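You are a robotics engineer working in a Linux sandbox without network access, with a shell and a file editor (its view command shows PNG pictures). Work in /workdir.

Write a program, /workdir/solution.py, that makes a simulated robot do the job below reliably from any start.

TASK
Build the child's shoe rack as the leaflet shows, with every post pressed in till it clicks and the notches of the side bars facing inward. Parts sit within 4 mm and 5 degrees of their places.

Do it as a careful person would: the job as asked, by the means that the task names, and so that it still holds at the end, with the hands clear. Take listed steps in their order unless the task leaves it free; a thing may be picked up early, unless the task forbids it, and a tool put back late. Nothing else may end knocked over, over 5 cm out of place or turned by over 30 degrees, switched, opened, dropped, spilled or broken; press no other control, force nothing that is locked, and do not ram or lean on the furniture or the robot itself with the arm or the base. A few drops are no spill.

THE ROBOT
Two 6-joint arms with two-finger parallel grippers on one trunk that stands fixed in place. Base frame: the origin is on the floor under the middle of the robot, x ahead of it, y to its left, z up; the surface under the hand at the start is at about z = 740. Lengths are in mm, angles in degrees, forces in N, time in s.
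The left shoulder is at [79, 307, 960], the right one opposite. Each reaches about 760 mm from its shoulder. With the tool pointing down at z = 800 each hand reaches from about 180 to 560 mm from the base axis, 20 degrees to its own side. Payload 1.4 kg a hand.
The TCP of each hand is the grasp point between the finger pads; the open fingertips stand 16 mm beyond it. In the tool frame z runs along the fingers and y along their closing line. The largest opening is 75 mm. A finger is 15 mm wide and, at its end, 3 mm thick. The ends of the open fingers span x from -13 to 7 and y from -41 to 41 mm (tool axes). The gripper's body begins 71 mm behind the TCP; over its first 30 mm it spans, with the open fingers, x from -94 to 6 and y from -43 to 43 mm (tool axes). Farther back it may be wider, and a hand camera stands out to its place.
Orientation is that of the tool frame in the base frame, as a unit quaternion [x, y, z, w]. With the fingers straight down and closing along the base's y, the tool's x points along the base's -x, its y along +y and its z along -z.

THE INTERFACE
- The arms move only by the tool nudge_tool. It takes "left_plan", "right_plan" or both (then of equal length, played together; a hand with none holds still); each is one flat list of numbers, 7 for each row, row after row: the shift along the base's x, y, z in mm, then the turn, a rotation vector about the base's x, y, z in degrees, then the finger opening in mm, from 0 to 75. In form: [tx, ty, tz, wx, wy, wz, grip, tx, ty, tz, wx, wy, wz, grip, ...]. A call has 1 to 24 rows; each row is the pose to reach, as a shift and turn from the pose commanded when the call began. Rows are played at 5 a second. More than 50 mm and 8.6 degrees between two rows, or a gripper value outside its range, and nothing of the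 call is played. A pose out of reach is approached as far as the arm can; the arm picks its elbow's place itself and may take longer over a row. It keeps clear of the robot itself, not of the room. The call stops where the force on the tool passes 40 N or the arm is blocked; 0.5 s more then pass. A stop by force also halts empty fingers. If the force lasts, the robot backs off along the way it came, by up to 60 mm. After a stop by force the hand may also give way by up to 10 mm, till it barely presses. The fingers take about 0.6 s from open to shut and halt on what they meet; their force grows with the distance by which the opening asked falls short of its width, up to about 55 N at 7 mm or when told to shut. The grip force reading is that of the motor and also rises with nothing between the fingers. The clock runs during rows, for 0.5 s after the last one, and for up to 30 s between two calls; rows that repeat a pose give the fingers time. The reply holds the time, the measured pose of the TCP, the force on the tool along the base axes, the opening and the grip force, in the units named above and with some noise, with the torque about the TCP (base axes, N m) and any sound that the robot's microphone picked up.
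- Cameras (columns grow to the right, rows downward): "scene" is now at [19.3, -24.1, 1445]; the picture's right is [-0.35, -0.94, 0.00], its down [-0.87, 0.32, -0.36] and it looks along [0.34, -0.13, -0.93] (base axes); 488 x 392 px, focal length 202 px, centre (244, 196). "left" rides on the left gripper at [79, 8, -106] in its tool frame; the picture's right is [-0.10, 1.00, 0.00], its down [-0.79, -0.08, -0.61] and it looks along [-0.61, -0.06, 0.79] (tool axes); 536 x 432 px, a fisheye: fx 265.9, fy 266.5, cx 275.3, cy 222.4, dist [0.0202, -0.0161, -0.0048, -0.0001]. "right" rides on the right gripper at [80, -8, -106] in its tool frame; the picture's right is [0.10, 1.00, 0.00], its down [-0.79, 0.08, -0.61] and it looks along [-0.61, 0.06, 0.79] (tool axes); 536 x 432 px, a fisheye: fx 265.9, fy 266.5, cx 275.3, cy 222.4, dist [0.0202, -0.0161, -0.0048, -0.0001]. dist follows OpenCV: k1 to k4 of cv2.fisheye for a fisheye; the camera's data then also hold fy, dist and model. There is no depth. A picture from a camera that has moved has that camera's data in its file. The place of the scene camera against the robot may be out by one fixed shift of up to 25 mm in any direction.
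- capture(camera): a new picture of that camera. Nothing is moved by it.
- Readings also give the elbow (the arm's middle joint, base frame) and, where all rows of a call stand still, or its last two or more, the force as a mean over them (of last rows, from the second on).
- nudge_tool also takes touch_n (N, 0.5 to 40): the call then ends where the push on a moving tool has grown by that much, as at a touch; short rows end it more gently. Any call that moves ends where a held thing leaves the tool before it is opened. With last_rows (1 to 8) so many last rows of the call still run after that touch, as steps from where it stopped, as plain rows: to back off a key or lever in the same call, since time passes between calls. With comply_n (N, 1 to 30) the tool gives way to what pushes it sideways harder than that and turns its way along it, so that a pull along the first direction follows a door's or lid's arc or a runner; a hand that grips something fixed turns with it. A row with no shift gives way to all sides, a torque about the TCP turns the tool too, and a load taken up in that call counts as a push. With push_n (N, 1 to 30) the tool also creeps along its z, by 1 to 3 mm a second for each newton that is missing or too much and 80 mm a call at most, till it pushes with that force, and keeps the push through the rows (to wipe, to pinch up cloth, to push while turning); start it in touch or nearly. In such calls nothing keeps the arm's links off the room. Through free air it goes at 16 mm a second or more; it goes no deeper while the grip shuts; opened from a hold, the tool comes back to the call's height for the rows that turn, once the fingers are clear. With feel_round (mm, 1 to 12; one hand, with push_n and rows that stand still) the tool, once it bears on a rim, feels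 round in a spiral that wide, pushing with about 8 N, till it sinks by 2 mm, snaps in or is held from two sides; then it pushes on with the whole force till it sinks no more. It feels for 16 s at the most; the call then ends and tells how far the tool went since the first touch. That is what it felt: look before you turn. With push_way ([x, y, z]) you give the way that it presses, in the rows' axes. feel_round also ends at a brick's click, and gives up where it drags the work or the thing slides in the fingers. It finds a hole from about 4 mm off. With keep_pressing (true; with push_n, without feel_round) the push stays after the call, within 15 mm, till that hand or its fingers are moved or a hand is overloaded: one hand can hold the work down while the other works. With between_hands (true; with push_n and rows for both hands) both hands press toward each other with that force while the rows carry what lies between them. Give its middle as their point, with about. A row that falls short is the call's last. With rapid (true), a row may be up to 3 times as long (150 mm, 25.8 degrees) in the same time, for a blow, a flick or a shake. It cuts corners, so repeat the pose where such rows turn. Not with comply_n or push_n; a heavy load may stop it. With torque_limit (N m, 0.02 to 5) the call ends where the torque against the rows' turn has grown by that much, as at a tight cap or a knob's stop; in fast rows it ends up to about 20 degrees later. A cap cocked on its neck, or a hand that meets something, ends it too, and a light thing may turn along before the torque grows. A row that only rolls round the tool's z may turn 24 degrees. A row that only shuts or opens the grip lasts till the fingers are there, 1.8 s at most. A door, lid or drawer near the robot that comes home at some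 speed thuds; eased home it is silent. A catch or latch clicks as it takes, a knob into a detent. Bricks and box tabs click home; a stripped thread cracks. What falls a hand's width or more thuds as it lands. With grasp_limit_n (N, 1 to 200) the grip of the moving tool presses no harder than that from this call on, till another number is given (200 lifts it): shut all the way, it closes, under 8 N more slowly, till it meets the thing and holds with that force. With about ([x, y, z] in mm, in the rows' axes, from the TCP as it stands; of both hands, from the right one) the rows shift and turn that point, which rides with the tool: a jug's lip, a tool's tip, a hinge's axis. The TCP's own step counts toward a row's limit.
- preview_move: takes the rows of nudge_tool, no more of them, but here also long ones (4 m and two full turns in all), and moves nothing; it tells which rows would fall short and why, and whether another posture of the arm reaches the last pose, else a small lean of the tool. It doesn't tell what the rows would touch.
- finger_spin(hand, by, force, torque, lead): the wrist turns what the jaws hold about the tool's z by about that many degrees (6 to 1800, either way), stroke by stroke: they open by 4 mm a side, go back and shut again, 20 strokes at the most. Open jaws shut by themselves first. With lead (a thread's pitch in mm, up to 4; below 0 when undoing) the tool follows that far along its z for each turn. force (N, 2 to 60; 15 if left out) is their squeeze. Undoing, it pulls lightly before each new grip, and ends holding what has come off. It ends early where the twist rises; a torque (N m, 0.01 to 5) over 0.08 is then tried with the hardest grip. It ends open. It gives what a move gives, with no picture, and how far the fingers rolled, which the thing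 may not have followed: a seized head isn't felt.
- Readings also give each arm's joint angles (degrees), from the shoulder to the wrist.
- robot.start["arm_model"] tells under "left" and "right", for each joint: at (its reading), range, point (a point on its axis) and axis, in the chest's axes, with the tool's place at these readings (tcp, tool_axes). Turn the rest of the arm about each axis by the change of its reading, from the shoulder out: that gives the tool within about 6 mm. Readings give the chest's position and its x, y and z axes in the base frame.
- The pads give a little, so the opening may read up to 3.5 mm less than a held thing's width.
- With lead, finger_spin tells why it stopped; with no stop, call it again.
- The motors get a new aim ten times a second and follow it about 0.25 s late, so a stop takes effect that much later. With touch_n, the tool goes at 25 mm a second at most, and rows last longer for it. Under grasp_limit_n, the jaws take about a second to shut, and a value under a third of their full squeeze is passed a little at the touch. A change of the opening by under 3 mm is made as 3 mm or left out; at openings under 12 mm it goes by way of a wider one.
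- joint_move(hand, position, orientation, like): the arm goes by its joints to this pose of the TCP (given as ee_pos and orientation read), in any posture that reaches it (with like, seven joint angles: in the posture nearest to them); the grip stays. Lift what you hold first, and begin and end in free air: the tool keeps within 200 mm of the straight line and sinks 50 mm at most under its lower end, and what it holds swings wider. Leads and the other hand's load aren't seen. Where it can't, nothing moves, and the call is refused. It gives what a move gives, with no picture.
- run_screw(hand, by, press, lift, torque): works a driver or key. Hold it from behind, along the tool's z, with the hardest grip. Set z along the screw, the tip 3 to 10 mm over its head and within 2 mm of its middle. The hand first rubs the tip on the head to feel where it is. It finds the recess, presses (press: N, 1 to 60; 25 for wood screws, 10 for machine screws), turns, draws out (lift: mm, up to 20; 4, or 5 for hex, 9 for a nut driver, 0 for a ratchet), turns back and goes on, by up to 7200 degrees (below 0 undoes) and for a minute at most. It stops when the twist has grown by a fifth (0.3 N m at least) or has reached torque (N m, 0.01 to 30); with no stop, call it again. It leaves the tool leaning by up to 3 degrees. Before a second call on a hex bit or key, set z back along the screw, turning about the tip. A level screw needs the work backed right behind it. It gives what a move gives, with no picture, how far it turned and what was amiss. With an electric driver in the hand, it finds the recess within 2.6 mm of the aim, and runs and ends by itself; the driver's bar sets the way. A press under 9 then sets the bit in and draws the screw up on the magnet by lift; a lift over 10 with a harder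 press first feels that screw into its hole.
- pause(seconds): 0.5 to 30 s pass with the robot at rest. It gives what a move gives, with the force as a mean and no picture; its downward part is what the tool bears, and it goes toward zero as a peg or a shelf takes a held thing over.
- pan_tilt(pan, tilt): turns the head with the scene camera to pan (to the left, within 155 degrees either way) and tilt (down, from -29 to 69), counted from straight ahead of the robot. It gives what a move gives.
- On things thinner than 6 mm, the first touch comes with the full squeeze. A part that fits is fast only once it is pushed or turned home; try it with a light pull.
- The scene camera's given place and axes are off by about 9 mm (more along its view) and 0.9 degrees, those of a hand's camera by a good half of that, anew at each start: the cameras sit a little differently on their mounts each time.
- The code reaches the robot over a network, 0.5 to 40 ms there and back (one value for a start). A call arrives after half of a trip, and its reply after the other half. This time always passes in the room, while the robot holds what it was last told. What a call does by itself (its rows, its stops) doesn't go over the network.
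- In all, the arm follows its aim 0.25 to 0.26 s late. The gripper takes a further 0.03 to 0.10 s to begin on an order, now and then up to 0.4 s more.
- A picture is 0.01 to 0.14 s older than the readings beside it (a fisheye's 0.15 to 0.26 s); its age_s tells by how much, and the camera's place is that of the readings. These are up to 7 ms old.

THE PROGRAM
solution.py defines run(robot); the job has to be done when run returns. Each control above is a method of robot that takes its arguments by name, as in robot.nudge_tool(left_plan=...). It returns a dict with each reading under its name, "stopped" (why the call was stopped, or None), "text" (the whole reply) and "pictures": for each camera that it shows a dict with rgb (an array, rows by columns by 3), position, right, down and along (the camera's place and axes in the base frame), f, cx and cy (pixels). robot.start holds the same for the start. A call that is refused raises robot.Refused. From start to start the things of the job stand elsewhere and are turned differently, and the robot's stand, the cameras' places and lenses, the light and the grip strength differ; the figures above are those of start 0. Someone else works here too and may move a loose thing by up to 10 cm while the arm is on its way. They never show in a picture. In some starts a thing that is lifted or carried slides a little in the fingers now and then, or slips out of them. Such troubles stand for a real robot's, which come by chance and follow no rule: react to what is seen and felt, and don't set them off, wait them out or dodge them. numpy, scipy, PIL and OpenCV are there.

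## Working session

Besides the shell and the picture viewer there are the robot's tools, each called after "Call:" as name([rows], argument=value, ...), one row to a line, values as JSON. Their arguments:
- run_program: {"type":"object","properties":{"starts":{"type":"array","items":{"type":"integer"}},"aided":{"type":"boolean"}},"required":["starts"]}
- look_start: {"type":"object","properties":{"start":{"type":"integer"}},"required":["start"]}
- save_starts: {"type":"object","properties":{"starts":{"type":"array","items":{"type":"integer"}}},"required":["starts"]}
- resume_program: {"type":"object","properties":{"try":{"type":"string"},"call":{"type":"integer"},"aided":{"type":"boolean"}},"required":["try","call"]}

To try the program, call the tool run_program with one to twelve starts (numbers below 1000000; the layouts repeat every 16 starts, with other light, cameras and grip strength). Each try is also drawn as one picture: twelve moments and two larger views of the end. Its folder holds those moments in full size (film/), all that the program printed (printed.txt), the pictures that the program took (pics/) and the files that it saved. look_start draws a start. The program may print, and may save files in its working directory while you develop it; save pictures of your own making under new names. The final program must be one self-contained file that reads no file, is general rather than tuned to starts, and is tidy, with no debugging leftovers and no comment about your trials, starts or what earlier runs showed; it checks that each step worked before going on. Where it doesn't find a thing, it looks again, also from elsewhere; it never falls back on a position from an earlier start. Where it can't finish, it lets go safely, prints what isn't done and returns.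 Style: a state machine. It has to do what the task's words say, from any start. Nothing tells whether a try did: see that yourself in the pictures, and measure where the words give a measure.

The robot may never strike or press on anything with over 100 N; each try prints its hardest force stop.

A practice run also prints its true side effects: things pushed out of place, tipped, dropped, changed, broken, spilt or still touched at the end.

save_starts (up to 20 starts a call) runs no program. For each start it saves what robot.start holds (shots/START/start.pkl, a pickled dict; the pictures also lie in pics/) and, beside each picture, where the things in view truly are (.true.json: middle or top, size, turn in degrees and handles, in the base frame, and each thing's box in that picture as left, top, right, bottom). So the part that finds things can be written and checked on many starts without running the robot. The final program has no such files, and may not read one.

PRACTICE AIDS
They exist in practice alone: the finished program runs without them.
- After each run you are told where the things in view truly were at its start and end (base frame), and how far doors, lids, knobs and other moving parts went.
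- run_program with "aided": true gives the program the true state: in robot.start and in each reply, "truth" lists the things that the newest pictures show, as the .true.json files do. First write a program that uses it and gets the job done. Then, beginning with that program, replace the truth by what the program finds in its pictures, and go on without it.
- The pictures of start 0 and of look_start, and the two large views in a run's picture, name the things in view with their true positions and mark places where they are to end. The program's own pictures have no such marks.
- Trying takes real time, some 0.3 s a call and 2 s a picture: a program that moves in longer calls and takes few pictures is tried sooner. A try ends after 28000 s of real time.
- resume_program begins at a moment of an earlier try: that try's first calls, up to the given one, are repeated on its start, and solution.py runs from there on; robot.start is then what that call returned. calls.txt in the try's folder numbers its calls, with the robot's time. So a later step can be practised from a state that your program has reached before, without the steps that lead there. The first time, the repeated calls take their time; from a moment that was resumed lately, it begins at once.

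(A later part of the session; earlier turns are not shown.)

```bash
cd /workdir && sed -n '/^class Kind/,$p' src/b_shapes.py | head -130
```

```text
class Kind:
    """A kind of thing: its shape and colour, its long axis, and the ways in which it can lie on the table.

    Its footprint is made of rectangles (x, y, half length, half breadth); its solid is a plainer shape to keep clear of.
    """

    def __init__(self, name, shape, colour, axis, rests, width=0.0, weight=0.0, footprint=None, solid=None):
        self.name, self.shape, self.colour, self.rests = name, shape, colour, rests
        self.width, self.weight = width, weight
        self.axis = np.eye(3)["xyz".index(axis)]
        self.round = isinstance(shape, Rod)
        size = shape.high - shape.low
        self.length, self.breadth = size @ self.axis, np.median(size)
        self.ends = shape.ball[:3] + np.outer([-0.5, 0.5], self.axis * (self.length - self.breadth))
        self.balls = np.array([np.r_[p, self.breadth / 2] for p in np.linspace(*self.ends, int(self.length / 16))])
        self.solid = solid or shape
        self.footprint = np.array(footprint or [(0, 0, self.length / 2, self.breadth / 2)])


def bar_shape(capped):
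    """A side bar along y; its notches open upward and toward +x."""
    cuts = [-61] + [y + d for y in (-NOTCH_PITCH, 0, NOTCH_PITCH) for d in (-7.25, 7.25)] + [61]
    boxes = [(-9.2, 9.2, -61, 61, 8.4, 19), (-9.2, -6, -61, 61, 19, 33.7)]
    boxes += [(-6, 9.2, y0, y1, 19, 33.7) for y0, y1 in zip(cuts[::2], cuts[1::2])]
    ends = (-SOCKET_Y, SOCKET_Y)
    if capped:
        return Shape(boxes, [(0, y, 0, 31.5, 12.5) for y in ends], [(0, y, 30, 12.9, 8.4) for y in ends], step=3)
    return Shape(boxes, [(0, y, 0, 40, 12.5) for y in ends], holes=[(0, y, 40, 11) for y in ends], step=3)


def shelf_shape():
    boxes = [(x - 9, x + 9, -62.5, 62.5, 4.5, 19.5) for x in (-SOCKET_X, SOCKET_X)]
    boxes += [(-150, 150, y - 11.5, y + 11.5, 11.5, 17.5) for y in np.arange(-1.5, 2) * 32.1]
    return Shape(boxes, [(x, y, 7, 26, 13) for x, y in SOCKETS], holes=[(x, y, 26, 11) for x, y in SOCKETS], step=7)


def holder_shape():
    boxes = [(x - 10, x + 10, -118, 118, 0, 12) for x in (-110, 110)] + [(-100, 100, -12, 12, 0, 7.4)]
    boxes += [(x - 10, x + 10, y - 2.9, y + 2.9, 12, 17.8) for x in (-110, 110) for y in np.r_[GROOVES - 9.6, GROOVES + 9.6]]
    return Shape(boxes, step=7)


def bar_rests(height):
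    lying = [at(0, 0, 12.5) @ turn("z", -90) @ turn("y", roll) @ at(0, 0, -height / 2) for roll in (90, -90)]
    return [turn("z", -90)] + lying


SHELF = Kind("shelf", shelf_shape(), "teal", "x", [np.eye(4)])
BLOCK = Kind("post block", Shape([(-46.3, 46.3, -100, 100, 0, 30)], step=6), "wood", "y", [turn("z", -90)])
HOLDER = Kind("rail holder", holder_shape(), "wood", "x", [np.eye(4)],
              footprint=[(-110, 0, 10, 118), (110, 0, 10, 118), (0, 0, 100, 12)],
              solid=Shape([(-120, -100, -118, 118, 0, 18), (100, 120, -118, 118, 0, 18), (-100, 100, -12, 12, 0, 7.4)]))
POST = Kind("post", Rod(8, 118), "black", "z", [at(0, 0, 8) @ turn("y", 90)], 16, 0.25)
RAIL = Kind("rail", Rod(6, 320), "silver", "z", [at(0, 0, 6) @ turn("y", 90)], 12, 0.6)
MIDDLE_BAR = Kind("middle bar", bar_shape(False), "teal", "y", bar_rests(40), 18.4, 0.4)
TOP_BAR = Kind("top bar", bar_shape(True), "orange", "y", bar_rests(38), 18.4, 0.4)
BARS = (MIDDLE_BAR, TOP_BAR)
KIT = [SHELF, BLOCK, HOLDER] + [POST] * 8 + [MIDDLE_BAR] * 2 + [TOP_BAR] * 2 + [RAIL] * 6
SEATED = spread(0.3, 0.3)
STORES = {BLOCK: (POST, [at(x, y, POST_MIDDLE) for x in (-25, 25) for y in (-75, -25, 25, 75)], spread([0.4, 0.4, 0.3], 0.6)),
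          HOLDER: (RAIL, [at(0, y, 18) @ turn("y", 90) for y in GROOVES], spread([0.2, 0.5, 0.5], 0.1))}


# ---------------------------------------------------------------- the robot's own shape

MOUNTS = {"left": pose(expm(np.radians([-28.44, -31.35, 91.78])), [78.85, 7.82, -105.57]),
          "right": pose(expm(np.radians([-30.6, -27.74, 81.11])), [79.26, -7.82, -106.42])}
FINGER = np.array([  # z, thickness, bevel of the inner face, x of the back edge
    [-71, 10, 3, -50], [-45, 22, 2.9, -50], [-42, 20.24, 2.78, -47.77], [-32, 16.14, 2.15, -40.6],
    [-20, 11.09, 1.43, -32.88], [-9, 6.84, 0.8, -26.06], [-2, 5.71, 0.31, -21.54], [6, 4.24, 0.05, -15.89],
    [13, 3.13, 0.11, -9.23], [16, 2.79, 0, -6.4]])
FINGER_FRONT = 5.7
WIDE = 75.0


def finger_at(z):
    return [np.interp(z, FINGER[:, 0], FINGER[:, i]) for i in (1, 2, 3)]


def finger_edges():
    """The three edges of each wide open finger that its camera sees."""
    z = np.r_[15.5, 15, 14, np.arange(13, -42, -1.5)]
    thickness, bevel, back = finger_at(z)
    front = FINGER_FRONT + 0 * z
    return np.array([np.c_[x, side * (WIDE / 2 + y), z] for side in (-1, 1)
                     for x, y in ((front, thickness), (front, bevel), (back, 0 * z))])


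@functools.lru_cache(maxsize=None)
def hand_balls(opening):
    """Balls (x, y, z, r) in tool axes that fill the hand, and the room that each is to be given."""
    balls = []
    for side, z in itertools.product((-1, 1), (14.4, 7, -2, -11, -21, -33, -46, -61)):
        thickness, _, back = finger_at(z)
        r = thickness / 2 + 0.2
        balls += [(x, side * (opening + thickness) / 2, z, r, max(0, -z / 12))
                  for x in np.linspace(back + r, FINGER_FRONT - r, 3)]
    balls += [(x, y, -86, 17, 8) for x in (-79, -56, -32, -9) for y in (-28, 0, 28)]
    balls += [(-44, 0, z, 36, 12) for z in (-125, -160, -195)]
    balls += [(15, 0, -112, 12, 8), (40, 0, -120, 12, 8), (65, 0, -126, 12, 8), (86, 0, -115, 21, 8)]
    return np.array(balls)[:, :4], np.array(balls)[:, 4]


def moved_balls(T, balls):
    centres = apply(T, balls[:, :3])
    return np.concatenate([centres, np.broadcast_to(balls[:, 3:], centres.shape[:-1] + (1,))], -1)


def ball_gaps(a, b):
    """The least gap between two sets of balls."""
    squares = np.sum(a[..., None, :3] ** 2, -1) + np.sum(b[..., None, :, :3] ** 2, -1)
    squares = squares - 2 * a[..., :3] @ np.swapaxes(b[..., :3], -1, -2)
    return (np.sqrt(np.maximum(squares, 0)) - a[..., 3:] - b[..., None, :, 3]).min((-2, -1))


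LINK_BALLS, UPPER_ARM = 14, 7


def arm_balls(kin, q, opening):
    """The balls of the hand and then, from the wrist to the foot, those of the links; with their room."""
    points, axes = kin.joint_lines(q)
    shoulder, elbow, wrist, yaw = (points[..., i, :] for i in (1, 2, 3, 4))
    centres = [yaw, yaw - 35 * axes[..., 4, :]] + [wrist + k * (elbow - wrist) for k in (0, 0.2, 0.4, 0.6, 0.8)]
    centres += [elbow + k * (shoulder - elbow) for k in (0, 0.2, 0.4, 0.6, 0.8, 1)] + [shoulder - 40 * UP]
    radii = np.array([42, 38, 44, 40, 45, 50, 55, 55, 45, 42, 42, 42, 50, 50.0])
    links = np.concatenate([np.stack(centres, -2), np.broadcast_to(radii[:, None], q.shape[:-1] + (LINK_BALLS, 1))], -1)
    balls, room = hand_balls(round(opening))
    return np.concatenate([moved_balls(kin.forward(q), balls), links], -2), np.r_[room, [15] * LINK_BALLS]
```

```bash
cd /workdir && cat > dev/t90.py <<'E'
from common import *
import glob
run=sys.argv[1]; lo,hi=map(int,sys.argv[2].split(','))
job=snap(run,int(sys.argv[3])); S=job.belief.shelf.pose
for f in sorted(glob.glob(job.folder+'/snaps/truth*.pkl')):
    n=int(f[-7:-4])
    if lo<=n<=hi:
        tr=pickle.load(open(f,'rb')); out=[]
        sh=[x for x in tr if x['name']=='bottom shelf']
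        for x in tr:
            p=apply(inv(S),np.array(x['centre']))
            if x['name'] in('rack post','top side bar','middle side bar') and p[2]>100 and p[0]*float(sys.argv[4])>0: out.append(x['name'][:6]+str(np.round(p,1))+(str(np.round(x['size'],0)) if 'size' in x and x['name']=='rack post' else ''))
        print(n,' '.join(out))
E
python dev/t90.py 25.10 556,680 556 -1 | cut -c1-260
```

```text
556 middle[-162.1    3.4  128.9] top si[-149.7   -1.5  295.9] rack p[-161.    76.1  189.2][ 16.  16. 118.]
560 middle[-162.1    3.4  128.9] top si[-149.7   -1.5  295.9] rack p[-161.    76.1  189.2][ 16.  16. 118.]
563 middle[-162.1    3.4  128.9] top si[-158.     5.   273.9] rack p[-161.    76.1  189.2][ 16.  16. 118.]
565 middle[-162.1    3.4  128.9] top si[-158.     5.   273.9] rack p[-161.    76.1  189.2][ 16.  16. 118.]
569 middle[-161.1    3.5  128.9] top si[-161.     4.7  257.9] rack p[-161.    76.1  189.2][ 16.  16. 118.]
573 middle[-161.2    4.5  128.9] top si[-161.     5.6  249.9] rack p[-161.    77.1  189.2][ 16.  16. 118.]
576 middle[-161.2    4.5  128.9] top si[-162.     5.9  280.9] rack p[-161.    77.1  189.2][ 16.  16. 118.]
580 middle[-161.2    4.5  128.9] top si[-161.     5.9  281.9] rack p[-161.    77.1  189.2][ 16.  16. 118.]
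584 middle[-161.2    4.5  128.9] top si[-161.     5.9  281.9] rack p[-161.    77.1  189.2][ 16.  16. 118.]
587 middle[-161.2    4.5  128.9] top si[-157.9    3.2  297.9] rack p[-161.    77.1  189.2][ 16.  16. 118.]
591 middle[-161.2    4.5  128.9] top si[-157.9    3.2  296.9] rack p[-161.    77.1  189.2][ 16.  16. 118.]
594 middle[-161.2    4.5  128.9] top si[-159.     4.9  275.9] rack p[-161.    77.1  189.2][ 16.  16. 118.]
596 middle[-161.2    4.5  128.9] top si[-159.     4.9  275.9] rack p[-161.    77.1  189.2][ 16.  16. 118.]
600 middle[-161.1    3.5  129.9] top si[-156.     3.9  263.9] rack p[-159.    75.2  191.2][ 16.  16. 118.]
604 middle[-161.1    3.5  129.9] top si[-156.     3.9  263.9] rack p[-159.    75.2  191.2][ 16.  16. 118.]
608 middle[-161.1    3.5  128.9] top si[-157.     5.9  261.9] rack p[-160.    75.1  189.2][ 16.  16. 118.]
611 middle[-161.1    3.5  128.9] top si[-157.     6.1  281.9] rack p[-161.    76.1  189.2][ 16.  16. 118.]
616 middle[-161.1    3.5  128.9] top si[-157.     6.5  324.9] rack p[-161.    76.1  189.2][ 16.  16. 118.]
619 middle[-161.1    3.5  128.9] top si[-156.1    9.3  299.9] rack p[-161.    76.1  189.2][ 16.  16. 118.]
623 middle[-161.1    3.5  128.9] top si[-156.1    9.3  299.9] rack p[-161.    76.1  189.2][ 16.  16. 118.]
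626 middle[-161.1    3.5  128.9] top si[-157.9    4.   276.9] rack p[-161.    76.1  189.2][ 16.  16. 118.]
628 middle[-161.1    3.5  128.9] top si[-157.9    4.   276.9] rack p[-161.    76.1  189.2][ 16.  16. 118.]
632 middle[-161.1    3.5  129.9] top si[-152.     4.1  264.9] rack p[-157.    75.3  191.2][ 16.  16. 118.]
636 middle[-161.1    3.5  129.9] top si[-151.     4.2  264.9] rack p[-157.    75.3  191.2][ 16.  16. 118.]
640 middle[-161.1    3.5  128.9] top si[-152.     5.1  262.9] rack p[-158.    75.2  190.2][ 16.  16. 118.]
643 middle[-161.1    3.5  128.9] top si[-151.     6.3  285.9] rack p[-161.    76.1  189.2][ 16.  16. 118.]
647 middle[-161.1    3.5  128.9] top si[-151.     6.3  285.9] rack p[-161.    76.1  189.2][ 16.  16. 118.]
651 middle[-161.1    3.5  128.9] top si[-151.     6.4  286.9] rack p[-161.    76.1  189.2][ 16.  16. 118.]
654 middle[-161.1    3.5  128.9] top si[-153.     5.4  300.9] rack p[-161.    76.1  189.2][ 16.  16. 118.]
658 middle[-161.1    3.5  128.9] top si[-153.     5.4  300.9] rack p[-161.    76.1  189.2][ 16.  16. 118.]
661 middle[-161.1    3.5  128.9] top si[-154.9    4.1  276.9] rack p[-161.    76.1  189.2][ 16.  16. 118.]
663 middle[-161.1    3.5  128.9] top si[-154.9    4.1  276.9] rack p[-161.    76.1  189.2][ 16.  16. 118.]
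666 middle[-161.1    3.5  128.9] top si[-156.9    3.9  264.9] rack p[-161.    75.1  190.2][ 16.  16. 118.]
670 middle[-161.1    3.5  129.9] top si[-157.     3.9  263.9] rack p[-161.    75.1  190.2][ 16.  16. 118.]
674 middle[-161.1    3.5  128.9] top si[-159.     5.8  261.9] rack p[-162.    75.1  189.2][ 16.  16. 118.]
677 middle[-161.2    4.6  146.9] top si[-157.9    4.   281.9] rack p[-160.9   75.3  209.2][ 16.  16. 118.]
```

```bash
cd /workdir && grep -n "^SOCKET\|^STOREY\|SOCKET_X, \|POST_MIDDLE" src/b_shapes.py | head -5; for n in 569 600 632 666; do python dev/t90.py 25.10 $((n-4)),$n $n -1 | cut -c1-120; done; python - <<'E'
import sys; sys.path.insert(0,'dev')
from common import *
for n in (556,563,569,600,632,666):
    job=snap('25.10',n); tr=pickle.load(open(job.folder+f'/snaps/truth{n}.pkl','rb'))
    S=job.belief.shelf.pose
    print(n,S[:3,3].round(1),np.degrees(logm(S[:3,:3]@turn('z',-90)[:3,:3])).round(2),[ (x['centre'],x.get('turn'),x.get('turn_deg')) for x in tr if 'shelf' in x['name']])
print(tr[0])
E
```

```text
125:SOCKET_X, SOCKET_Y, NOTCH_PITCH = 155.0, 72.0, 40.5
126:SOCKETS = [(x, y) for x in (-SOCKET_X, SOCKET_X) for y in (-SOCKET_Y, SOCKET_Y)]
127:POST_MIDDLE, STOREY, BAR_FOOT, RAIL_MIDDLE = 67.0, 122.0, 108.0, 134.0
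164:    boxes = [(x - 9, x + 9, -62.5, 62.5, 4.5, 19.5) for x in (-SOCKET_X, SOCKET_X)]
192:STORES = {BLOCK: (POST, [at(x, y, POST_MIDDLE) for x in (-25, 25) for y in (-75, -25, 25, 75)], spread([0.4, 0.4, 0.3], 0.6)),
565 middle[-158.3   -1.7  129. ] top si[-154.    -0.3  274. ] rack p[-156.9   70.9  189.4][ 16.  16. 118.]
569 middle[-157.3   -1.7  129. ] top si[-157.1   -0.5  258. ] rack p[-156.9   70.9  189.4][ 16.  16. 118.]
596 middle[-156.9   -0.9  129. ] top si[-154.5   -0.7  276. ] rack p[-156.5   71.6  189.4][ 16.  16. 118.]
600 middle[-156.8   -1.9  130. ] top si[-151.5   -1.6  264. ] rack p[-154.4   69.7  191.4][ 16.  16. 118.]
628 middle[-157.1   -1.8  128.9] top si[-153.8   -1.5  276.9] rack p[-156.7   70.7  189.3][ 16.  16. 118.]
632 middle[-157.1   -1.8  129.9] top si[-147.8   -1.4  264.9] rack p[-152.7   69.9  191.3][ 16.  16. 118.]
663 middle[-157.4   -1.9  128.5] top si[-151.4   -1.5  276.5] rack p[-157.3   70.6  189. ][ 16.  16. 118.]
666 middle[-157.4   -1.9  128.5] top si[-153.4   -1.7  264.5] rack p[-157.2   69.6  190. ][ 16.  16. 118.]
556 [391.9 -42.9 739.3] [ 0.07  0.53 -2.34] [([390.0, -49.0, 753.0], None, None)]
563 [386.3 -46.6 739.3] [ 0.11  0.52 -2.25] [([390.0, -49.0, 753.0], None, None)]
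569 [386.2 -46.5 739.3] [ 0.11  0.5  -2.19] [([390.0, -49.0, 753.0], None, None)]
600 [386.  -46.9 739.3] [ 0.12  0.45 -2.17] [([390.0, -49.0, 753.0], None, None)]
632 [386.3 -46.8 739.4] [ 0.09  0.43 -2.2 ] [([390.0, -49.0, 753.0], None, None)]
666 [386.3 -46.6 739.5] [ 0.01  0.44 -2.27] [([390.0, -49.0, 753.0], None, None)]
{'name': 'bottom shelf', 'centre': [390.0, -49.0, 753.0], 'size': [337.0, 171.0, 26.0], 'yaw': -93.0, 'tilt': 0, 'foot_top_z': [740.0, 766.0]}
```

```bash
cd /workdir && cat > dev/t91.py <<'E'
from common import *
import glob,re
for folder in sorted(glob.glob('/workdir/runs/025_*')):
    lines=open(folder+'/trace.txt').read().split('\n'); out=[]
    for i,l in enumerate(lines):
        m=re.match(r'#(\d+) fit: (left|right) top bar',l)
        if not m: continue
        side=1 if m.group(2)=='left' else -1
        ns=[int(x.split('#')[1].split()[0]) for x in lines[i:i+14] if 'look #' in x][:4]
        job=load_obj(folder+f'/snaps/look{ns[-1]:03d}.pkl',None) if False else snap('25.'+folder.split('start')[1],ns[-1]); S=job.belief.shelf.pose.copy()
        seen={}
        for n in ns:
            try: tr=pickle.load(open(folder+f'/snaps/truth{n:03d}.pkl','rb'))
            except: continue
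            for x in tr:
                if x['name']=='bottom shelf': c=np.array(x['centre'])
                seen[(x['name'],tuple(np.round(np.array(x['centre'])/20)))]=x
        R=S[:3,:3]; s=''
        for (name,_),x in seen.items():
            p=R.T@(np.array(x['centre'])-c)+[0,0,13]
            if name in('rack post','middle side bar') and abs(p[0]-155*side)<15 and p[2]>50: s+=f" {name[:1]}{p[2]:.0f}:({side*p[0]-155:+.1f},{p[1]-(72*np.sign(p[1]) if name=='rack post' else 0):+.1f})"
        print(folder[-7:],m.group(2),m.group(1),s)
E
python dev/t91.py | cut -c1-170
```

```text
_start1 left 526  m128:(+0.2,+4.6) r67:(-1.5,+4.4) r67:(+1.7,+4.4)
_start1 right 555  m128:(-0.1,-3.2) r189:(-1.6,-3.0) r67:(-1.4,-3.5) r189:(+2.2,-3.0)
start10 right 553  m128:(+1.0,+2.1) r67:(-0.2,+2.7) r68:(+1.4,+2.5) r189:(-0.4,+2.7)
start10 right 585  m128:(-0.0,+3.1) r67:(-0.2,+2.7) r68:(+1.4,+2.5) r189:(-0.4,+3.7)
start10 right 617  m128:(-0.0,+2.0) r67:(-0.2,+1.6) r68:(+1.4,+2.4) r189:(-0.4,+2.5)
start10 right 652  m128:(+0.1,+1.8) r66:(-0.0,+1.4) r68:(+1.3,+1.2) r188:(-0.0,+2.3)
start10 right 683  m152:(+2.1,+28.9) r67:(-0.0,+1.4) r68:(+1.3,+1.2) r225:(-4.6,+16.8) m130:(+3.4,+34.7) r206:(-5.6,+15.7)
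start10 right 710  r67:(-0.4,+1.9) r67:(+1.7,+1.8)
start10 left 763  m128:(+0.1,-0.5) r67:(+0.2,-0.6) r67:(-0.9,-0.7)
start10 right 807  r67:(-0.3,+1.7) r67:(+1.6,+1.5)
_start2 right 608  m128:(-0.0,-3.3) r67:(+1.3,-3.5) r68:(-2.0,-3.7) r189:(+2.0,-2.9)
_start2 left 642  m128:(-0.5,+4.7) r67:(+1.7,+4.3) r66:(-1.9,+4.6)
_start3 right 506  m128:(+0.5,-2.1) r67:(+1.5,-1.9) r67:(-1.4,-2.1)
_start3 left 561  m128:(+0.6,+2.4) r67:(+1.6,+2.2) r67:(-1.5,+2.3) r189:(+1.7,+2.2)
_start4 left 549  m128:(-0.2,+0.6) r67:(-0.1,+1.2) r67:(+0.5,+0.6) r189:(+0.6,+1.2)
_start4 right 579  m128:(+0.4,-0.8) r67:(+0.3,-1.2) r68:(-0.3,-0.8)
_start4 right 605  m128:(-0.6,-0.8) r67:(+0.4,-1.4) r68:(-0.4,-1.0)
_start7 right 514  m128:(+0.3,+0.3) r67:(-0.3,+0.2) r67:(-0.2,+0.9) r189:(+0.7,+0.6)
_start7 left 548  m128:(+0.3,-0.0) r67:(-0.3,+1.0) r67:(-0.0,+0.7)
_start8 left 517  m128:(-0.5,+0.6) r67:(-1.2,+0.5) r67:(+0.0,+1.1)
_start8 right 547  m128:(+0.3,-1.0) r67:(+0.7,-1.2) r67:(-0.0,-0.5) r189:(+0.7,-0.5)
_start9 left 526  m128:(-0.1,-2.5) r67:(+0.6,-2.9) r67:(-1.0,-2.5)
_start9 right 544  m128:(-0.4,+2.7) r67:(-0.9,+2.4) r67:(+1.6,+2.1) r189:(-1.0,+2.7)
```

```bash
cd /workdir && cat dev/t66.py; grep -n "look #\|^#.* fit" runs/025_start10/trace.txt | awk '/fit/{print; c=0; next} {c++; if(c==4){sub(/known.*\|/,""); print}}' | cut -c1-150 | head -40
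```

```text
from common import *
# re-filters each insertion with the present code
np.set_printoptions(precision=1,floatmode='fixed',sign=' ')
NEW={s.name:s.pose for st in leaflet() for s in st}
def refilter(run,kinds,verbose=True):
    f=folder(run); S=true_shelves(f); ev=events(f); out=[]; last=None
    for i,a in enumerate(ev):
        if not a.endswith('_fit.pkl'): continue
        looks=list(itertools.takewhile(lambda x:'look' in os.path.basename(x),ev[i+1:])); res=ev[i+1+len(looks)] if i+1+len(looks)<len(ev) else ''
        job=load_obj(a); b=job.belief; p=job.move.part
        if p.kind not in kinds or job.seat.name==last: continue
        last=job.seat.name
        for s in itertools.chain(*job.steps):
            s.pose=NEW[s.name]
            if s.part: b.put(s.part,b.shelf.pose@s.pose,SEATED,b.shelf)
        line=f'{run} {job.seat.name[:21]:21} {p.hand[0]}'; e=None
        for k,l in enumerate(looks):
            n=number(l); j=load_obj(l); h,pic=picture(f,n)
            if abs(j.misfit(j.move.part,j.belief.shelf.pose@j.seat.pose)[:,2].mean())<job.seat.depth: break
            for hand in HANDS:
                if norm(j.belief.q[hand]-b.q[hand])>1e-6: b.moved(hand,j.belief.q[hand],j.belief.lean[hand],j.belief.opening[hand])
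            if k==0: b.unsettle(p); b.unsettle(b.shelf,.5)
            elif abs(job.misfit(p,b.shelf.pose@job.seat.pose)[:,2].mean())<job.seat.depth+18: b.unsettle(p,.3)
            class R:
                def capture(s,camera): return {'pictures':{h:pic}}
            job.robot=R(); job.arms[h].wait=lambda:None; job.sight.discover=lambda *a:None; job.look(h)
            c=[x for x in truth_of(f,n) if NAMES.get(x['name']) is p.kind]
            if not c: line+=f" | {n}{h[0]} inhand {p.pose[:3,3]} uz{job.unsure(p,[2]):.1f}"; continue
            T=b.where(p); t=min(c,key=lambda x:norm(np.array(x['centre'])-middle(p.kind,T)))
            d=apply(inv(b.shelf.pose),middle(p.kind,T))-apply(inv(S[n]),t['centre'])
            if norm(d)>=30: line+=f" | {n}{h[0]} inhand {p.pose[:3,3]} uz{job.unsure(p,[2]):.1f}"
            else:
                e=d; line+=f" | {n}{h[0]} {e} u{job.unsure(p):.1f}"
                yaw=0 if p.kind is POST else (heading((inv(b.shelf.pose)@T)[:3,:3]@p.kind.axis)-(t['yaw']-heading(S[n][:3,0])))%180-90; line+=' y%.1f'%yaw
        if verbose: print(line,'OK' if 'secure' in res else 'FAIL',flush=True)
        if e is not None: out.append(np.r_[e,job.unsure(p),yaw])
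    return out
if __name__=='__main__':
    kinds={'p':(POST,),'b':BARS,'r':(RAIL,)}[sys.argv[1][0]]
    E=np.array([e for run in sys.argv[2:] for e in refilter(run,kinds,'q' not in sys.argv[1])])
    np.set_printoptions(precision=2); print('mean',E.mean(0),'std',E.std(0),'lateral rms %.2f max %.2f'%(np.sqrt(np.mean(E[:,:2]**2)*2),norm(E[:,:2]).max()))
11:    look #20 right 0.8s  shelf [-7.3 -1.2 -0.1]
47:#67 fit: lower far left post ('left', 0.4, array([459.1, 102.7, 845. ]), array([ 0.5,  0.1, -0.9]))
58:    look #79 right 0.3s  shelf [-3.   0.9 -0.4]; post [-3.5  0.8 -1. ]
102:#117 fit: lower far right post ('right', 0.4, array([ 450. , -211.2,  840.1]), array([ 0.2,  0.6, -0.7]))
115:    look #134 left 0.4s  shelf [-3.6  0.7 -0.6]; post [-1.7  1.1 -9. ]
145:#155 fit: lower near left post ('left', 0.1, array([318. , 111.5, 845.9]), array([ 0.4, -0.3, -0.9]))
157:    look #168 right 0.3s  shelf [-4.3  2.7 -0.7]; post [-2.8  2.6 -0.2]
178:#182 fit: lower near right post ('left', 0.9, array([ 307.4, -191.7,  845.1]), array([-0. , -0.5, -0.9]))
193:#193 fit: lower near right post ('left', 1.1, array([ 306., -193.,  844.]), array([ 0.2, -0.4, -0.9]))
206:    look #207 right 0.4s  shelf [-3.1  2.9 -0.7]; post [-1.3  1.3  0.5]
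231:#225 fit: right middle bar ('right', 0.3, array([ 376.4, -200.7,  871.6]), array([-0.,  0., -1.]))
245:    look #240 left 0.3s  shelf [-3.5  2.5 -0.7]; middle bar [-1.9  1.1 -1.9]
273:#261 fit: left middle bar ('right', 0.6, array([387.4, 108.6, 869.5]), array([ 0.5, -0. , -0.9]))
287:    look #276 left 0.3s  shelf [-5.   2.  -0.7]; middle bar [-3.9  1.7  0.2]
434:#398 fit: upper far left post ('left', 0.6, array([462.8, 105.5, 967. ]), array([ 0.4, -0.3, -0.9]))
445:    look #410 right 0.2s  shelf [-4.1  1.1 -0.8]; post [ -3.2   2.1 145.7]
469:#427 fit: upper far right post ('right', 0.7, array([ 448. , -200.2,  964.9]), array([ 0.6, -0.7, -0.5]))
480:    look #439 left 0.2s  shelf [-6.3  1.4 -0.8]; post [  1.4   2.6 163.7]
491:#444 fit: upper far right post ('right', 0.7, array([ 451.4, -212.8,  964.8]), array([ 0.3,  0.8, -0.5]))
506:    look #460 left 0.2s  shelf [-5.   2.  -0.7]; post [ -0.6   1.2 145.4]
528:#474 fit: upper near left post ('left', 0.2, array([316.8, 111.7, 969.3]), array([ 0.5, -0.1, -0.9]))
540:    look #487 right 0.2s  shelf [-4.2  2.  -0.7]; post [ -4.    1.2 149.8]
563:#502 fit: upper near right post ('left', 2.0, array([ 305.6, -195.1,  965.6]), array([ 0.5, -0.5, -0.7]))
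576:    look #517 right 0.4s  shelf [-4.2  2.3 -0.7]; post [-1.7  2.6  0.4]
622:#553 fit: right top bar ('right', 0.1, array([ 383.1, -198. ,  991.9]), array([ 0.5, -0. , -0.9]))
633:    look #565 left 0.2s  shelf [-3.7  2.5 -0.7]; top bar [-1.4 -0.4 -0.2]
666:#585 fit: right top bar ('right', 1.1, array([ 377.7, -200.9,  991.9]), array([ 0.5, -0. , -0.9]))
677:    look #596 left 0.2s  shelf [-3.9  2.  -0.7]; top bar [-0.2 -1.2 -1.5]
709:#617 fit: right top bar ('right', 2.0, array([ 375.2, -200. ,  994.8]), array([ 0.5,  0. , -0.9]))
720:    look #628 left 0.4s  shelf [-3.6  2.2 -0.6]; top bar [-1.2 -2.1 -2.4]
758:#652 fit: right top bar ('right', 2.9, array([ 376.4, -199.1,  995.2]), array([ 0.4,  0. , -0.9]))
769:    look #663 left 0.3s  shelf [-3.6  2.4 -0.5]; top bar [-2.2 -3.3 -2.7]
800:#683 fit: right top bar ('right', 3.9, array([ 378. , -198.1,  996.2]), array([ 0.4,  0.1, -0.9]))
811:    look #694 left 0.3s  shelf [-3.9  1.7 -0.4]; top bar [-0.5 -2.4 -3.4]
839:#710 fit: right top bar ('right', 4.7, array([ 374.1, -199.5,  992.9]), array([ 0.5,  0. , -0.8]))
850:    look #722 left 0.3s  shelf [-3.9  1.4 -0. ]; top bar [-1.5 -3.  -1.9]
896:#763 fit: left top bar ('left', 0.1, array([385.4, 107.5, 991.2]), array([ 0.5, -0. , -0.9]))
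909:    look #777 right 0.5s  shelf [-4.8  2.2  0. ]; top bar [-4.1  2.4  0.6]
946:#807 fit: right top bar ('right', 1.0, array([ 374.8, -202.4,  992. ]), array([ 0.5, -0. , -0.9]))
960:    look #823 right 0.4s  shelf [-3.8  2.  -0.1]; top bar [-0.8 -0.6 -0.2]
```

```bash
cd /workdir && cat dev/common.py | head -50; ls runs | tr '\n' ' ' | cut -c1-1500
```

```text
import sys,pickle,subprocess,importlib,time,json,os
sys.path[:0]=['/workdir','/workdir/dev']
subprocess.run([sys.executable,'/workdir/build.py','/workdir/dev/lib.py','/workdir/dev/snap.py'],check=True)
from lib import *
import lib
from mont import mont
np.set_printoptions(precision=2,suppress=True,linewidth=200)
def overlay(sight,view,things=None,s=2,fits=None):
    b=sight.belief; img=cv2.resize((255*(view.rgb/255)**.8)[:,:,::-1].astype(np.uint8),None,fx=s,fy=s,interpolation=cv2.INTER_CUBIC)
    for t in things or b.known():
        X=inv(b.camera(view.name))@b.where(t); P,o=sight.outline(view,t.kind,X,sight.surroundings(view.name,[t]))
        for u in (view.pixels(apply(X,P))+.5)*s-.5: cv2.circle(img,tuple(np.round(u*16).astype(int)),14,(255,0,255),-1,cv2.LINE_AA,4)
        if t.kind in BARS:
            u=(view.pixels(apply(X,[[0,0,34],[22,0,34]]))*s).astype(int); cv2.line(img,tuple(u[0]),tuple(u[1]),(0,255,255),2)
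        if fits and fits.get(t):
            u=(view.pixels(apply(X,P.mean(0) if len(P) else np.zeros(3)))*s).astype(int); cv2.putText(img,'%d'%(100*fits[t].share),tuple(u),0,.5,(0,255,0),1)
    return img
NAMES={'bottom shelf':SHELF,'rack post':POST,'rack rail':RAIL,'middle side bar':MIDDLE_BAR,'top side bar':TOP_BAR}
def errors(b,truth):
    out=[]
    for tr in truth:
        k=NAMES.get(tr['name']); c=[t for t in b.known() if t.kind is k]
        if k is None: continue
        if not c: out.append((tr['name'],None,None)); continue
        d=[apply(b.where(t),k.shape.ball[:3]*(k is not SHELF)+[0,0,13*(k is SHELF)])-tr['centre'] for t in c]; i=np.argmin(norm(np.array(d)))
        out.append((tr['name'],d[i],c[i]))
    return out
import glob
def folder(run):
    r,_,s=str(run).partition('.'); return glob.glob(f'/workdir/runs/{int(r):03d}_start{s or "*"}')[0]
ST=pickle.load(open('/workdir/shots/0/start.pkl','rb')); FIELDS={}
def snap(run,n,kind='look'):
    f=glob.glob(f'{folder(run)}/snaps/{kind}{n:03d}*.pkl') if kind=='look' else glob.glob(f'{folder(run)}/snaps/state{n:03d}_{kind}.pkl')
    job=load_obj(f[0])
    if not FIELDS: FIELDS.update(Planner(job.belief,job.room,job.sight,ST).fields)
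    job.planner.fields=FIELDS
    job.folder=os.path.dirname(os.path.dirname(f[0])); return job
def picture(folder,n):
    looks=sorted(glob.glob(f'{folder}/snaps/look*.pkl')); pics=sorted((f for f in glob.glob(f'{folder}/pics/*.png') if 'scene' not in f and '/000_' not in f),key=lambda f:int(os.path.basename(f).split('_')[0]))
    f=pics[len(pics)-len(looks)+looks.index(f'{folder}/snaps/look{n:03d}.pkl')]; p=json.load(open(f[:-4]+'.json')); p['rgb']=cv2.imread(f)[:,:,::-1]; return f[:-4].split('_')[-1],p
import re
def events(f):
    return sorted(glob.glob(f+'/snaps/look*.pkl')+glob.glob(f+'/snaps/state*.pkl'),key=lambda x:(int(re.findall(r'\d{3,}',os.path.basename(x))[0]),os.path.getmtime(x)))
def number(a): return int(re.findall(r'\d{3,}',os.path.basename(a))[0])
def truth_of(f,n): return pickle.load(open(f'{f}/snaps/truth{n:03d}.pkl','rb'))
def true_shelves(f):
    """look number -> true shelf pose, refined by the built parts"""
    seats=[s for st in leaflet() for s in st if s.kind is not RAIL and s.pose[2,3]<120]; groups={}; key=None; keys={}
    for a in sorted(glob.glob(f+'/snaps/truth*.pkl'),key=number):
        t=pickle.load(open(a,'rb')); s=next((x for x in t if x['name']=='bottom shelf'),None)
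002_start7 003_start4 004_start4 005_start4 006_start4 007_start4 008_start4 009_start4 010_start4 011_start4 012_start0 012_start14 012_start3 012_start9 013_start0 014_start4 015_start4 016_start4 017_start4 018_start1 019_start1 020_start1 021_start0 021_start2 021_start3 021_start5 022_start1 022_start10 022_start14 022_start4 022_start6 022_start7 022_start8 022_start9 023_start0 023_start11 023_start12 023_start13 023_start14 023_start15 023_start2 023_start3 023_start5 023_start6 023_start7 023_start9 024_start0 024_start11 024_start12 024_start13 024_start14 024_start15 024_start2 024_start3 024_start5 024_start6 024_start7 024_start9 025_start0 025_start1 025_start10 025_start12 025_start2 025_start3 025_start4 025_start5 025_start6 025_start7 025_start8 025_start9 
```

```bash
cd /workdir && time python dev/t66.py b 25.1 25.2 25.3 25.4 25.7 25.8 25.9 25.10 25.12 | awk -F'|' '{print $1 "|" $2 "|" $3 "|" $NF}' | cut -c1-170
```

```text
25.1 left middle bar       l | 214l [-0.6  0.1 -1.7] u1.6 y0.2 | 218r [-0.2 -0.1  0.1] u0.9 y0.1 | 224r [-0.2  0.2  0.1] u0.8 y-0.3 OK
25.1 right middle bar      l | 260l [ 0.2 -0.2  1.2] u1.6 y-0.3 | 264r [-0.4 -1.2  0.1] u0.8 y-0.7 | 269r [-0.3 -0.6  0.6] u0.7 y-0.3 OK
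25.1 left top bar          l | 529l [ 0.2 -0.8 -1.5] u1.6 y-0.1 | 533r [-0.3 -1.2  0.8] u0.8 y-0.5 | 539r [-1.0 -0.8  0.0] u0.7 y-0.2 OK
25.1 right top bar         r | 559r [-0.7 -2.0 -0.7] u1.6 y-0.1 | 563l [-0.4 -0.5 -0.0] u0.9 y-0.3 | 568l [-0.1  0.1  0.3] u0.9 y-0.3 OK
25.2 left middle bar       l | 178l [ 1.5 -0.4 -0.1] u1.8 y0.1 | 182r [ 0.5 -0.5 -0.3] u0.9 y0.1 | 187r [ 0.3 -0.7 -0.3] u0.8 y-0.1 OK
25.2 right middle bar      l | 216l [ 2.3 -1.7  8.2] u6.9 y-16.8 | 220r [ 2.5 -1.5  8.1] u7.0 y-17.7 | 228r [ 1.9 -0.1 -1.4] u3.6 y-17.7 FAIL
25.2 right top bar         r | 612r [-0.5 -1.0 -0.4] u1.6 y-0.4 | 616l [ 0.4 -0.3  0.3] u0.8 y-0.3 | 622l [-0.3 -0.1  0.2] u0.8 y-0.4 OK
25.2 left top bar          l | 645l [ 0.6 -0.7  0.6] u1.6 y-0.2 | 649r [ 1.0 -0.7 -0.4] u0.8 y0.2 | 654r [ 0.9 -0.8 -0.4] u0.8 y0.1 OK
25.3 right middle bar      r | 204r [-1.3 -0.9 -0.8] u1.5 y0.1 | 208l [-0.3 -0.3 -0.1] u0.8 y0.1 | 216l [-0.2 -0.1 -0.5] u0.8 y-0.3 OK
25.3 left middle bar       l | 238l [-0.9 -1.1  0.2] u1.7 y-0.1 | 242r [-0.4  0.1  0.1] u0.9 y-0.1 | 247r [-1.5  0.3  0.6] u0.8 y0.3 OK
25.3 right top bar         r | 510r [-1.0 -6.1 -1.6] u5.2 y-1.0 | 514l [ 0.1 -1.8 -0.4] u1.1 y0.4 | 521l [-0.3 -0.8 -0.4] u1.0 y0.4 OK
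25.3 left top bar          l | 565l [-1.3 -0.6 -0.5] u1.5 y0.6 | 569r [-0.8 -1.4 -0.6] u0.8 y1.0 | 577r [ 0.1 -1.0 -0.2] u0.8 y0.6 OK
25.4 left middle bar       l | 177l [-0.2  0.5 -0.4] u1.6 y0.3 | 181r [-0.1 -0.6  0.1] u0.8 y0.6 | 187r [-0.5 -0.2  0.3] u0.7 y-0.4 OK
25.4 right middle bar      r | 246r [-0.6  0.6  0.8] u1.5 y-0.6 | 250l [-0.1 -1.1 -0.1] u0.8 y-0.6 | 255l [-0.6 -0.9 -0.3] u0.7 y-0.2 OK
25.4 left top bar          l | 552l [-0.8 -1.4 -0.4] u1.6 y0.3 | 556r [ 0.0 -0.5 -0.3] u0.8 y0.4 | 562r [-0.1 -0.0 -0.1] u0.8 y-0.3 OK
25.4 right top bar         r | 583r [-0.4 -0.8  1.3] u1.7 y-0.3 | 587l [-0.3 -1.4 -0.0] u0.8 y-0.5 | 593l [-0.6 -1.0 -0.1] u0.7 y-0.7 FAIL
25.7 right middle bar      r | 212r inhand [ 2.4 -0.0 21.6] uz5.2 | 216l inhand [  3.4   0.2  22.7] uz0.5 | 221l inhand [  4.0   0.3  23.5] uz0.4 OK
25.7 left middle bar       l | 243l [ 0.4  0.1 -1.5] u1.5 y-0.2 | 247r [ 0.8  0.6 -0.8] u0.8 y0.1 | 253r [ 0.4  0.9 -0.1] u0.7 y0.8 OK
25.7 right top bar         r | 518r [-0.5  1.7  2.7] u1.6 y-0.3 | 522l [ 0.0 -0.1  0.0] u0.8 y-0.0 | 527l [-0.5 -1.0  0.5] u0.8 y-0.8 OK
25.7 left top bar          l | 552l [-0.5  0.5  0.1] u1.6 y0.3 | 556r [-0.5 -0.1  0.1] u0.9 y0.4 | 564r [ 0.0 -0.0 -0.1] u0.9 y-0.2 OK
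25.8 right middle bar      r | 190r [-0.7  1.7  1.1] u1.6 y-0.3 | 194l [-0.5  0.1  0.0] u0.8 y0.0 | 200l [-0.4  0.3  0.1] u0.7 y-0.2 OK
25.8 left middle bar       l | 223l [ 0.3  0.3  0.5] u1.5 y0.7 | 227r [-0.4 -0.1 -0.2] u0.8 y0.6 | 232r [-0.8 -0.0 -0.1] u0.8 y0.8 OK
25.8 left top bar          l | 520l [-0.8 -3.1 -3.1] u1.6 y0.8 | 524r [ 0.4 -0.8 -0.7] u0.8 y0.8 | 530r [-0.4 -0.5 -0.6] u0.8 y1.0 OK
25.8 right top bar         r | 551r [-0.2 -3.0 -0.8] u1.7 y-0.3 | 555l [-0.2 -0.8 -1.3] u0.9 y-0.4 | 561l [ 0.1  0.4 -1.4] u0.8 y-0.2 OK
25.9 left middle bar       l | 178l [-0.5  0.7  0.5] u1.6 y0.1 | 182r [-0.4  0.8 -0.2] u0.9 y0.1 | 188r [-0.1  0.7  0.6] u0.8 y-0.3 OK
25.9 right middle bar      r FAIL|||25.9 right middle bar      r FAIL
25.9 left top bar          l FAIL|||25.9 left top bar          l FAIL
25.9 right top bar         r | 547r [-0.6 -0.5 -0.9] u1.6 y-0.6 | 551l [-0.9 -0.2 -0.7] u0.9 y-0.7 | 556l [-0.5  0.4  0.1] u0.9 y-0.3 OK
25.10 right middle bar      r | 228r [ 0.3 -0.4 -0.5] u1.6 y-0.1 | 232l [-1.3  0.6 -0.2] u0.9 y-0.6 | 240l [-2.0  1.1 -1.0] u0.7 y-1.0 OK
25.10 left middle bar       r | 264r [-0.9 -1.3 -0.3] u1.5 y-0.5 | 268l [-0.9 -0.3  1.3] u0.9 y-0.6 | 276l [-0.4 -0.9  0.8] u0.8 y-0.9 OK
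25.10 right top bar         r | 556r [-1.4  0.9  1.7] u1.6 y-0.5 | 560l [-2.4  1.6  0.5] u0.9 y-0.6 | 565l [-2.5  1.6  0.6] u0.8 y-0.8 FAIL
25.10 left top bar          l | 766l [-0.3 -2.1 -1.0] u1.7 y0.3 | 770r [-0.7 -1.3  0.7] u0.9 y0.1 | 777r [-0.5 -0.8  0.5] u0.9 y-0.4 OK
25.10 right top bar         r | 811r [-1.7 -0.6  3.7] u1.7 y-0.9 | 815l [-2.1  3.0 -5.3] u1.7 y-0.5 | 825l [-3.4 -0.3 -4.1] u1.1 y-2.1 OK
25.12 left middle bar       l | 188l [-1.0  0.5 -0.8] u1.6 y0.1 | 192r [-0.7  0.5 -0.4] u0.8 y0.0 | 197r [-1.0  0.8 -0.9] u0.7 y0.2 OK
25.12 right middle bar      l | 222l [-0.4 -7.0 -1.6] u1.8 y0.1 | 226r [-0.9 -0.9 -0.2] u0.8 y0.1 | 231r [-0.9 -1.1  0.1] u0.7 y0.4 OK
mean [-0.48 -0.16 -0.20  0.88 -0.75] std [ 0.92  0.68  0.89  0.50  3.11] lateral rms 1.26 max 3.40|||mean [-0.48 -0.16 -0.20  0.88 -0.75] std [ 0.92  0.68  0.89  0.50  3.
real	0m58.671s
user	0m54.878s
sys	0m0.781s
```

```bash
cd /workdir && cp -r src src_bak_025 && cat > dev/t92.py <<'E'
from t66 import *
import inspect,textwrap
K=float(sys.argv[1])
src=textwrap.dedent(inspect.getsource(Sight.fit))
src=src.replace("    blunt = np.linalg.inv(np.eye(6) + information @ floor)","    ray = points.mean(0) - inv(X)[:3, 3]\n    floor[:3, :3] += np.outer(ray, ray) * %f ** 2\n    blunt = np.linalg.inv(np.eye(6) + information @ floor)"%K)
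exec(src,lib.__dict__); Sight.fit=lib.fit
kinds={'p':(POST,),'b':BARS}[sys.argv[2]]
E=np.array([e for run in sys.argv[3:] for e in refilter(run,kinds,False)]); E=E[np.abs(E[:,4])<8]
np.set_printoptions(precision=2); print(K,len(E),'mean',E.mean(0),'std',E.std(0),'lateral rms %.2f'%(np.sqrt(np.mean(E[:,:2]**2)*2)),np.sort(norm(E[:,:2]))[-6:])
E
R="25.1 25.2 25.3 25.4 25.7 25.8 25.9 25.10 25.12 24.0 24.11 24.13 24.14 24.15 24.5 22.10"
(python dev/t92.py 0 b $R; python dev/t92.py 0.008 b $R) > /tmp/a.txt 2>&1 & sleep 3; (python dev/t92.py 0.004 b $R;  python dev/t92.py 0.016 b $R) > /tmp/b.txt 2>&1; wait; tail -n 3 /tmp/a.txt /tmp/b.txt
```

```text
==> /tmp/a.txt <==
0.0 59 mean [-0.40 -0.02 -0.13  0.79 -0.18] std [ 0.88  0.72  0.76  0.07  0.50] lateral rms 1.21 [ 1.80  1.85  2.31  2.94  3.40  3.49]
0.008 59 mean [-0.38  0.04 -0.11  0.87 -0.27] std [ 0.92  0.76  0.73  0.07  0.60] lateral rms 1.26 [ 1.77  2.28  2.50  2.60  3.06  4.58]

==> /tmp/b.txt <==
0.004 59 mean [-0.41  0.01 -0.14  0.84 -0.26] std [ 0.97  0.74  0.74  0.07  0.61] lateral rms 1.29 [ 1.87  2.58  2.58  3.06  3.21  4.55]
0.016 59 mean [-0.37  0.05 -0.11  0.90 -0.26] std [ 0.92  0.77  0.66  0.10  0.60] lateral rms 1.26 [ 1.68  2.03  2.21  2.46  2.82  4.88]
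```

```bash
cd /workdir && python - <<'E'
import sys; sys.path.insert(0,'dev')
from common import *
for n in (556,560,563,565,569,573,576,587,591,596,600,619,623,628,632,654,663):
    job=snap('25.10',n); b=job.belief; p=job.move.part; T=p.pose
    print(n,apply(T,p.kind.shape.ball[:3]),np.degrees(np.arcsin(T[1,1:3])),'drift',np.degrees(b.errors['right'][18:]),'off',np.degrees(b.errors['right'][:6]))
E
```

```text
556 [-2.39 -0.    5.5 ] [-0. -0.] drift [ 0.    0.03  0.03 -0.04  0.08 -0.02] off [ 0.84  0.14  0.23  0.16  1.14 -2.21]
560 [-3.49  0.02  4.61] [ 0.04 -0.01] drift [ 0.11  0.   -0.06 -0.08  0.02  0.08] off [ 0.85  0.15  0.23  0.15  1.14 -2.19]
563 [-2.04 -0.47  4.97] [0.42 0.36] drift [ 0.08 -0.05 -0.02 -0.    0.01  0.06] off [ 0.85  0.14  0.22  0.15  1.15 -2.18]
565 [-2.47 -0.47  5.3 ] [0.48 0.37] drift [ 0.16 -0.05 -0.06  0.03 -0.06  0.07] off [ 0.85  0.15  0.2   0.16  1.14 -2.18]
569 [-2.05 -0.54  5.61] [0.58 0.39] drift [ 0.15 -0.05 -0.04  0.02 -0.05  0.07] off [ 0.85  0.14  0.21  0.16  1.15 -2.17]
573 [-1.29 -0.68  6.61] [0.66 0.64] drift [-0.01 -0.03  0.07  0.1   0.09  0.02] off [ 0.85  0.14  0.21  0.15  1.15 -2.17]
576 [-0.51 -0.72  6.32] [0.67 0.74] drift [-0.04 -0.02  0.13  0.15  0.12 -0.01] off [ 0.85  0.14  0.22  0.16  1.15 -2.18]
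587 [-1.3  -0.71  5.  ] [0.44 0.78] drift [-0.11 -0.07  0.13  0.2   0.19 -0.11] off [ 0.85  0.13  0.22  0.16  1.14 -2.19]
591 [-2.14 -0.92  5.26] [0.69 0.93] drift [-0.11  0.04  0.08 -0.13 -0.19 -0.08] off [ 0.85  0.13  0.24  0.16  1.14 -2.18]
596 [-2.18 -1.34  5.78] [1.42 1.15] drift [-0.07  0.03  0.03 -0.06 -0.15 -0.02] off [ 0.84  0.13  0.24  0.16  1.14 -2.16]
600 [-2.17 -1.49  6.57] [1.64 1.27] drift [-0.05  0.03  0.02 -0.05 -0.12  0.  ] off [ 0.84  0.13  0.24  0.16  1.14 -2.16]
619 [-2.14 -1.66  8.66] [1.68 1.23] drift [-0.15  0.03  0.06 -0.02  0.01 -0.03] off [ 0.84  0.13  0.24  0.15  1.14 -2.16]
623 [-2.68 -1.72  7.75] [1.93 1.27] drift [-0.09  0.07  0.02 -0.16 -0.22 -0.08] off [ 0.84  0.12  0.25  0.15  1.14 -2.15]
628 [-2.02 -2.11  6.  ] [2.31 1.68] drift [-0.06  0.02  0.05 -0.16 -0.11 -0.  ] off [ 0.84  0.12  0.25  0.15  1.15 -2.14]
632 [-1.43 -2.36  6.8 ] [2.58 1.93] drift [-0.03  0.01  0.06 -0.14 -0.07  0.03] off [ 0.84  0.12  0.25  0.15  1.15 -2.14]
654 [-1.53 -2.62  8.05] [3.17 2.53] drift [-0.13  0.06  0.09 -0.1   0.13  0.11] off [ 0.84  0.12  0.24  0.16  1.15 -2.13]
663 [-1.63 -3.31  5.99] [3.46 2.92] drift [ 0.06 -0.07  0.18 -0.21 -0.05  0.08] off [ 0.84  0.11  0.24  0.16  1.15 -2.13]
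```

```bash
cd /workdir && cat > dev/t93.py <<'E'
import glob,re
for f in sorted(glob.glob('/workdir/runs/02[2-5]_*/trace.txt')):
    txt=open(f).read()
    for blk in re.split(r'\n(?=#\d+ )',txt):
        m=re.match(r'#(\d+) fit: (\w+ \w+ bar)',blk)
        if not m or 'hovered' not in blk: continue
        tail=blk[blk.rfind('hovered'):]
        if 'press' in tail or 'TROUBLE' in tail:
            ms=[ ' '.join(x.split()) for x in re.findall(r'misfit \[(.*?)\]',tail)]
            print(f.split('/')[3],m.group(1),m.group(2),re.findall(r'press (\d+)',tail),'FAIL' if 'TROUBLE' in tail else 'ok',' | '.join(ms[:3]))
E
python dev/t93.py | cut -c1-200; grep -c "fit: .* bar" runs/02[2-5]*/trace.txt | awk -F: '{s+=$2} END{print s}'
```

```text
022_start14 581 left top bar [] FAIL 0.8 -1.5 -6.8 0.8 -4.5 -8.3
022_start14 603 left top bar [] FAIL 1.3 -4.2 -9.4 1.3 -6.7 -12.5
022_start14 623 left top bar [] FAIL 0.7 -4.5 -17.2 0.8 -7.7 -23.6
022_start14 649 left top bar [] FAIL 0.6 0.3 -11.5 0.7 -0.6 -14.6
022_start14 670 left top bar [] FAIL 3.7 -1.3 -16.9 3.7 -2.1 -21.9
022_start14 690 left top bar [] FAIL -0.6 0.2 -12.3 -0.6 -0.8 -15.6
022_start14 710 left top bar [] FAIL -0.1 1.4 -9.9 -0. 1.2 -14.8
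022_start14 733 left top bar [] FAIL -1.6 -1.6 -11.4 -1.6 -2.3 -14.6
022_start14 753 left top bar [] FAIL 2.5 -4.1 -9.7 2.6 -7.2 -12.8
022_start14 772 left top bar [] FAIL -0.3 -3.3 -10.8 -0.3 -5.1 -13.1
022_start14 794 left top bar [] FAIL -0.7 2.8 -10.5 -0.7 1.8 -14.4
022_start6 474 left top bar [] FAIL -0.2 -1.4 -12.1 -0.2 -2.6 -16.
022_start6 494 left top bar [] FAIL -0.2 -1.3 -11.7 -0.2 -1.4 -15.1
022_start6 514 left top bar [] FAIL 1. -4.9 -18.5 1.1 -5.4 -22.4
022_start6 534 left top bar [] FAIL 0.5 2.6 -12.3 0.7 3.6 -17.5
022_start6 554 left top bar [] FAIL 3.9 -2.2 -17.9 3.9 -2.4 -21.7
022_start6 575 left top bar [] FAIL 0. 1.2 -12.6 0. 1.5 -15.5
022_start6 596 left top bar [] FAIL 0.5 0.7 -9.8 0.6 0.3 -14.5
022_start6 618 left top bar [] FAIL -1.2 -2.2 -12.8 -1.3 -3. -15.4
022_start6 638 left top bar [] FAIL -0.2 -0.7 -11.1 -0.2 -1.2 -14.4
022_start6 658 left top bar [] FAIL 2.1 -3.1 -18.4 2.2 -3.2 -23.
022_start6 678 left top bar [] FAIL -1. 2.5 -11.8 -1. 3.2 -16.1
022_start9 566 right top bar [] FAIL -0.5 -0.3 -14.1 -0.7 -0.1 -9.6
022_start9 588 right top bar [] FAIL 0.8 -0.5 -12.3 0.5 0.2 -9.
024_start14 473 left top bar ['8'] ok -0.2 -1.5 -9.9 -0.2 -2.7 -12.5 | 1.7 -1.9 0.4 1.7 -4.2 1.6
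024_start6 485 left top bar ['8'] ok -0. -1.2 -10.3 -0. -2. -13.6 | 1. -1.1 -1.1 0.9 -2.2 -1.3
024_start6 521 right top bar ['8'] ok 0.2 -2.2 -8.7 0.2 -1.6 -7. | 1. -1. -1.3 1. -0.7 -1.
025_start1 555 right top bar ['8'] ok 0.3 0.1 -11. 0.3 -0.4 -8. | 1.4 1. -0.9 1.4 0.6 -0.5
025_start10 553 right top bar ['8'] FAIL 2.1 4. -9.3 2.1 3.4 -6.9 | 3.4 7.4 1.6 3.3 6.2 0.7 | 3.4 9.1 -29.4 3.3 7.7 -30.7
025_start10 585 right top bar ['8', '14'] FAIL -0.4 -0.6 -14.9 -0.5 -0.4 -9.8 | -0. -0.3 -14.7 -0.1 0.2 -9. | 1.2 0.5 -14.3 1. 1.6 -5.2
025_start10 617 right top bar ['8', '14'] FAIL -0.6 -4.1 -14.2 -0.6 -3.6 -9.7 | -0.5 -3.3 -13.7 -0.6 -2.9 -9.2 | 0.9 -2.1 -13.3 0.8 -1.6 -5.7
025_start10 652 right top bar ['8', '14'] FAIL 0.8 2.9 -12.7 0.8 3.4 -9.4 | 1.2 4.9 -11.8 1.2 5. -8. | 3.2 6.7 -11.8 3. 7.1 -3.7
025_start10 683 right top bar [] FAIL 4.9 -10.4 -6.3 4.2 -6.5 -20.4 | 3.8 -10.8 -22.8 3. -6.3 -37.5
025_start4 579 right top bar [] FAIL -6.1 -4. -13.5 -6.2 -4.2 -9.3 | -4.3 -4. -35.7 -4.3 -3.8 -31.1
142
```

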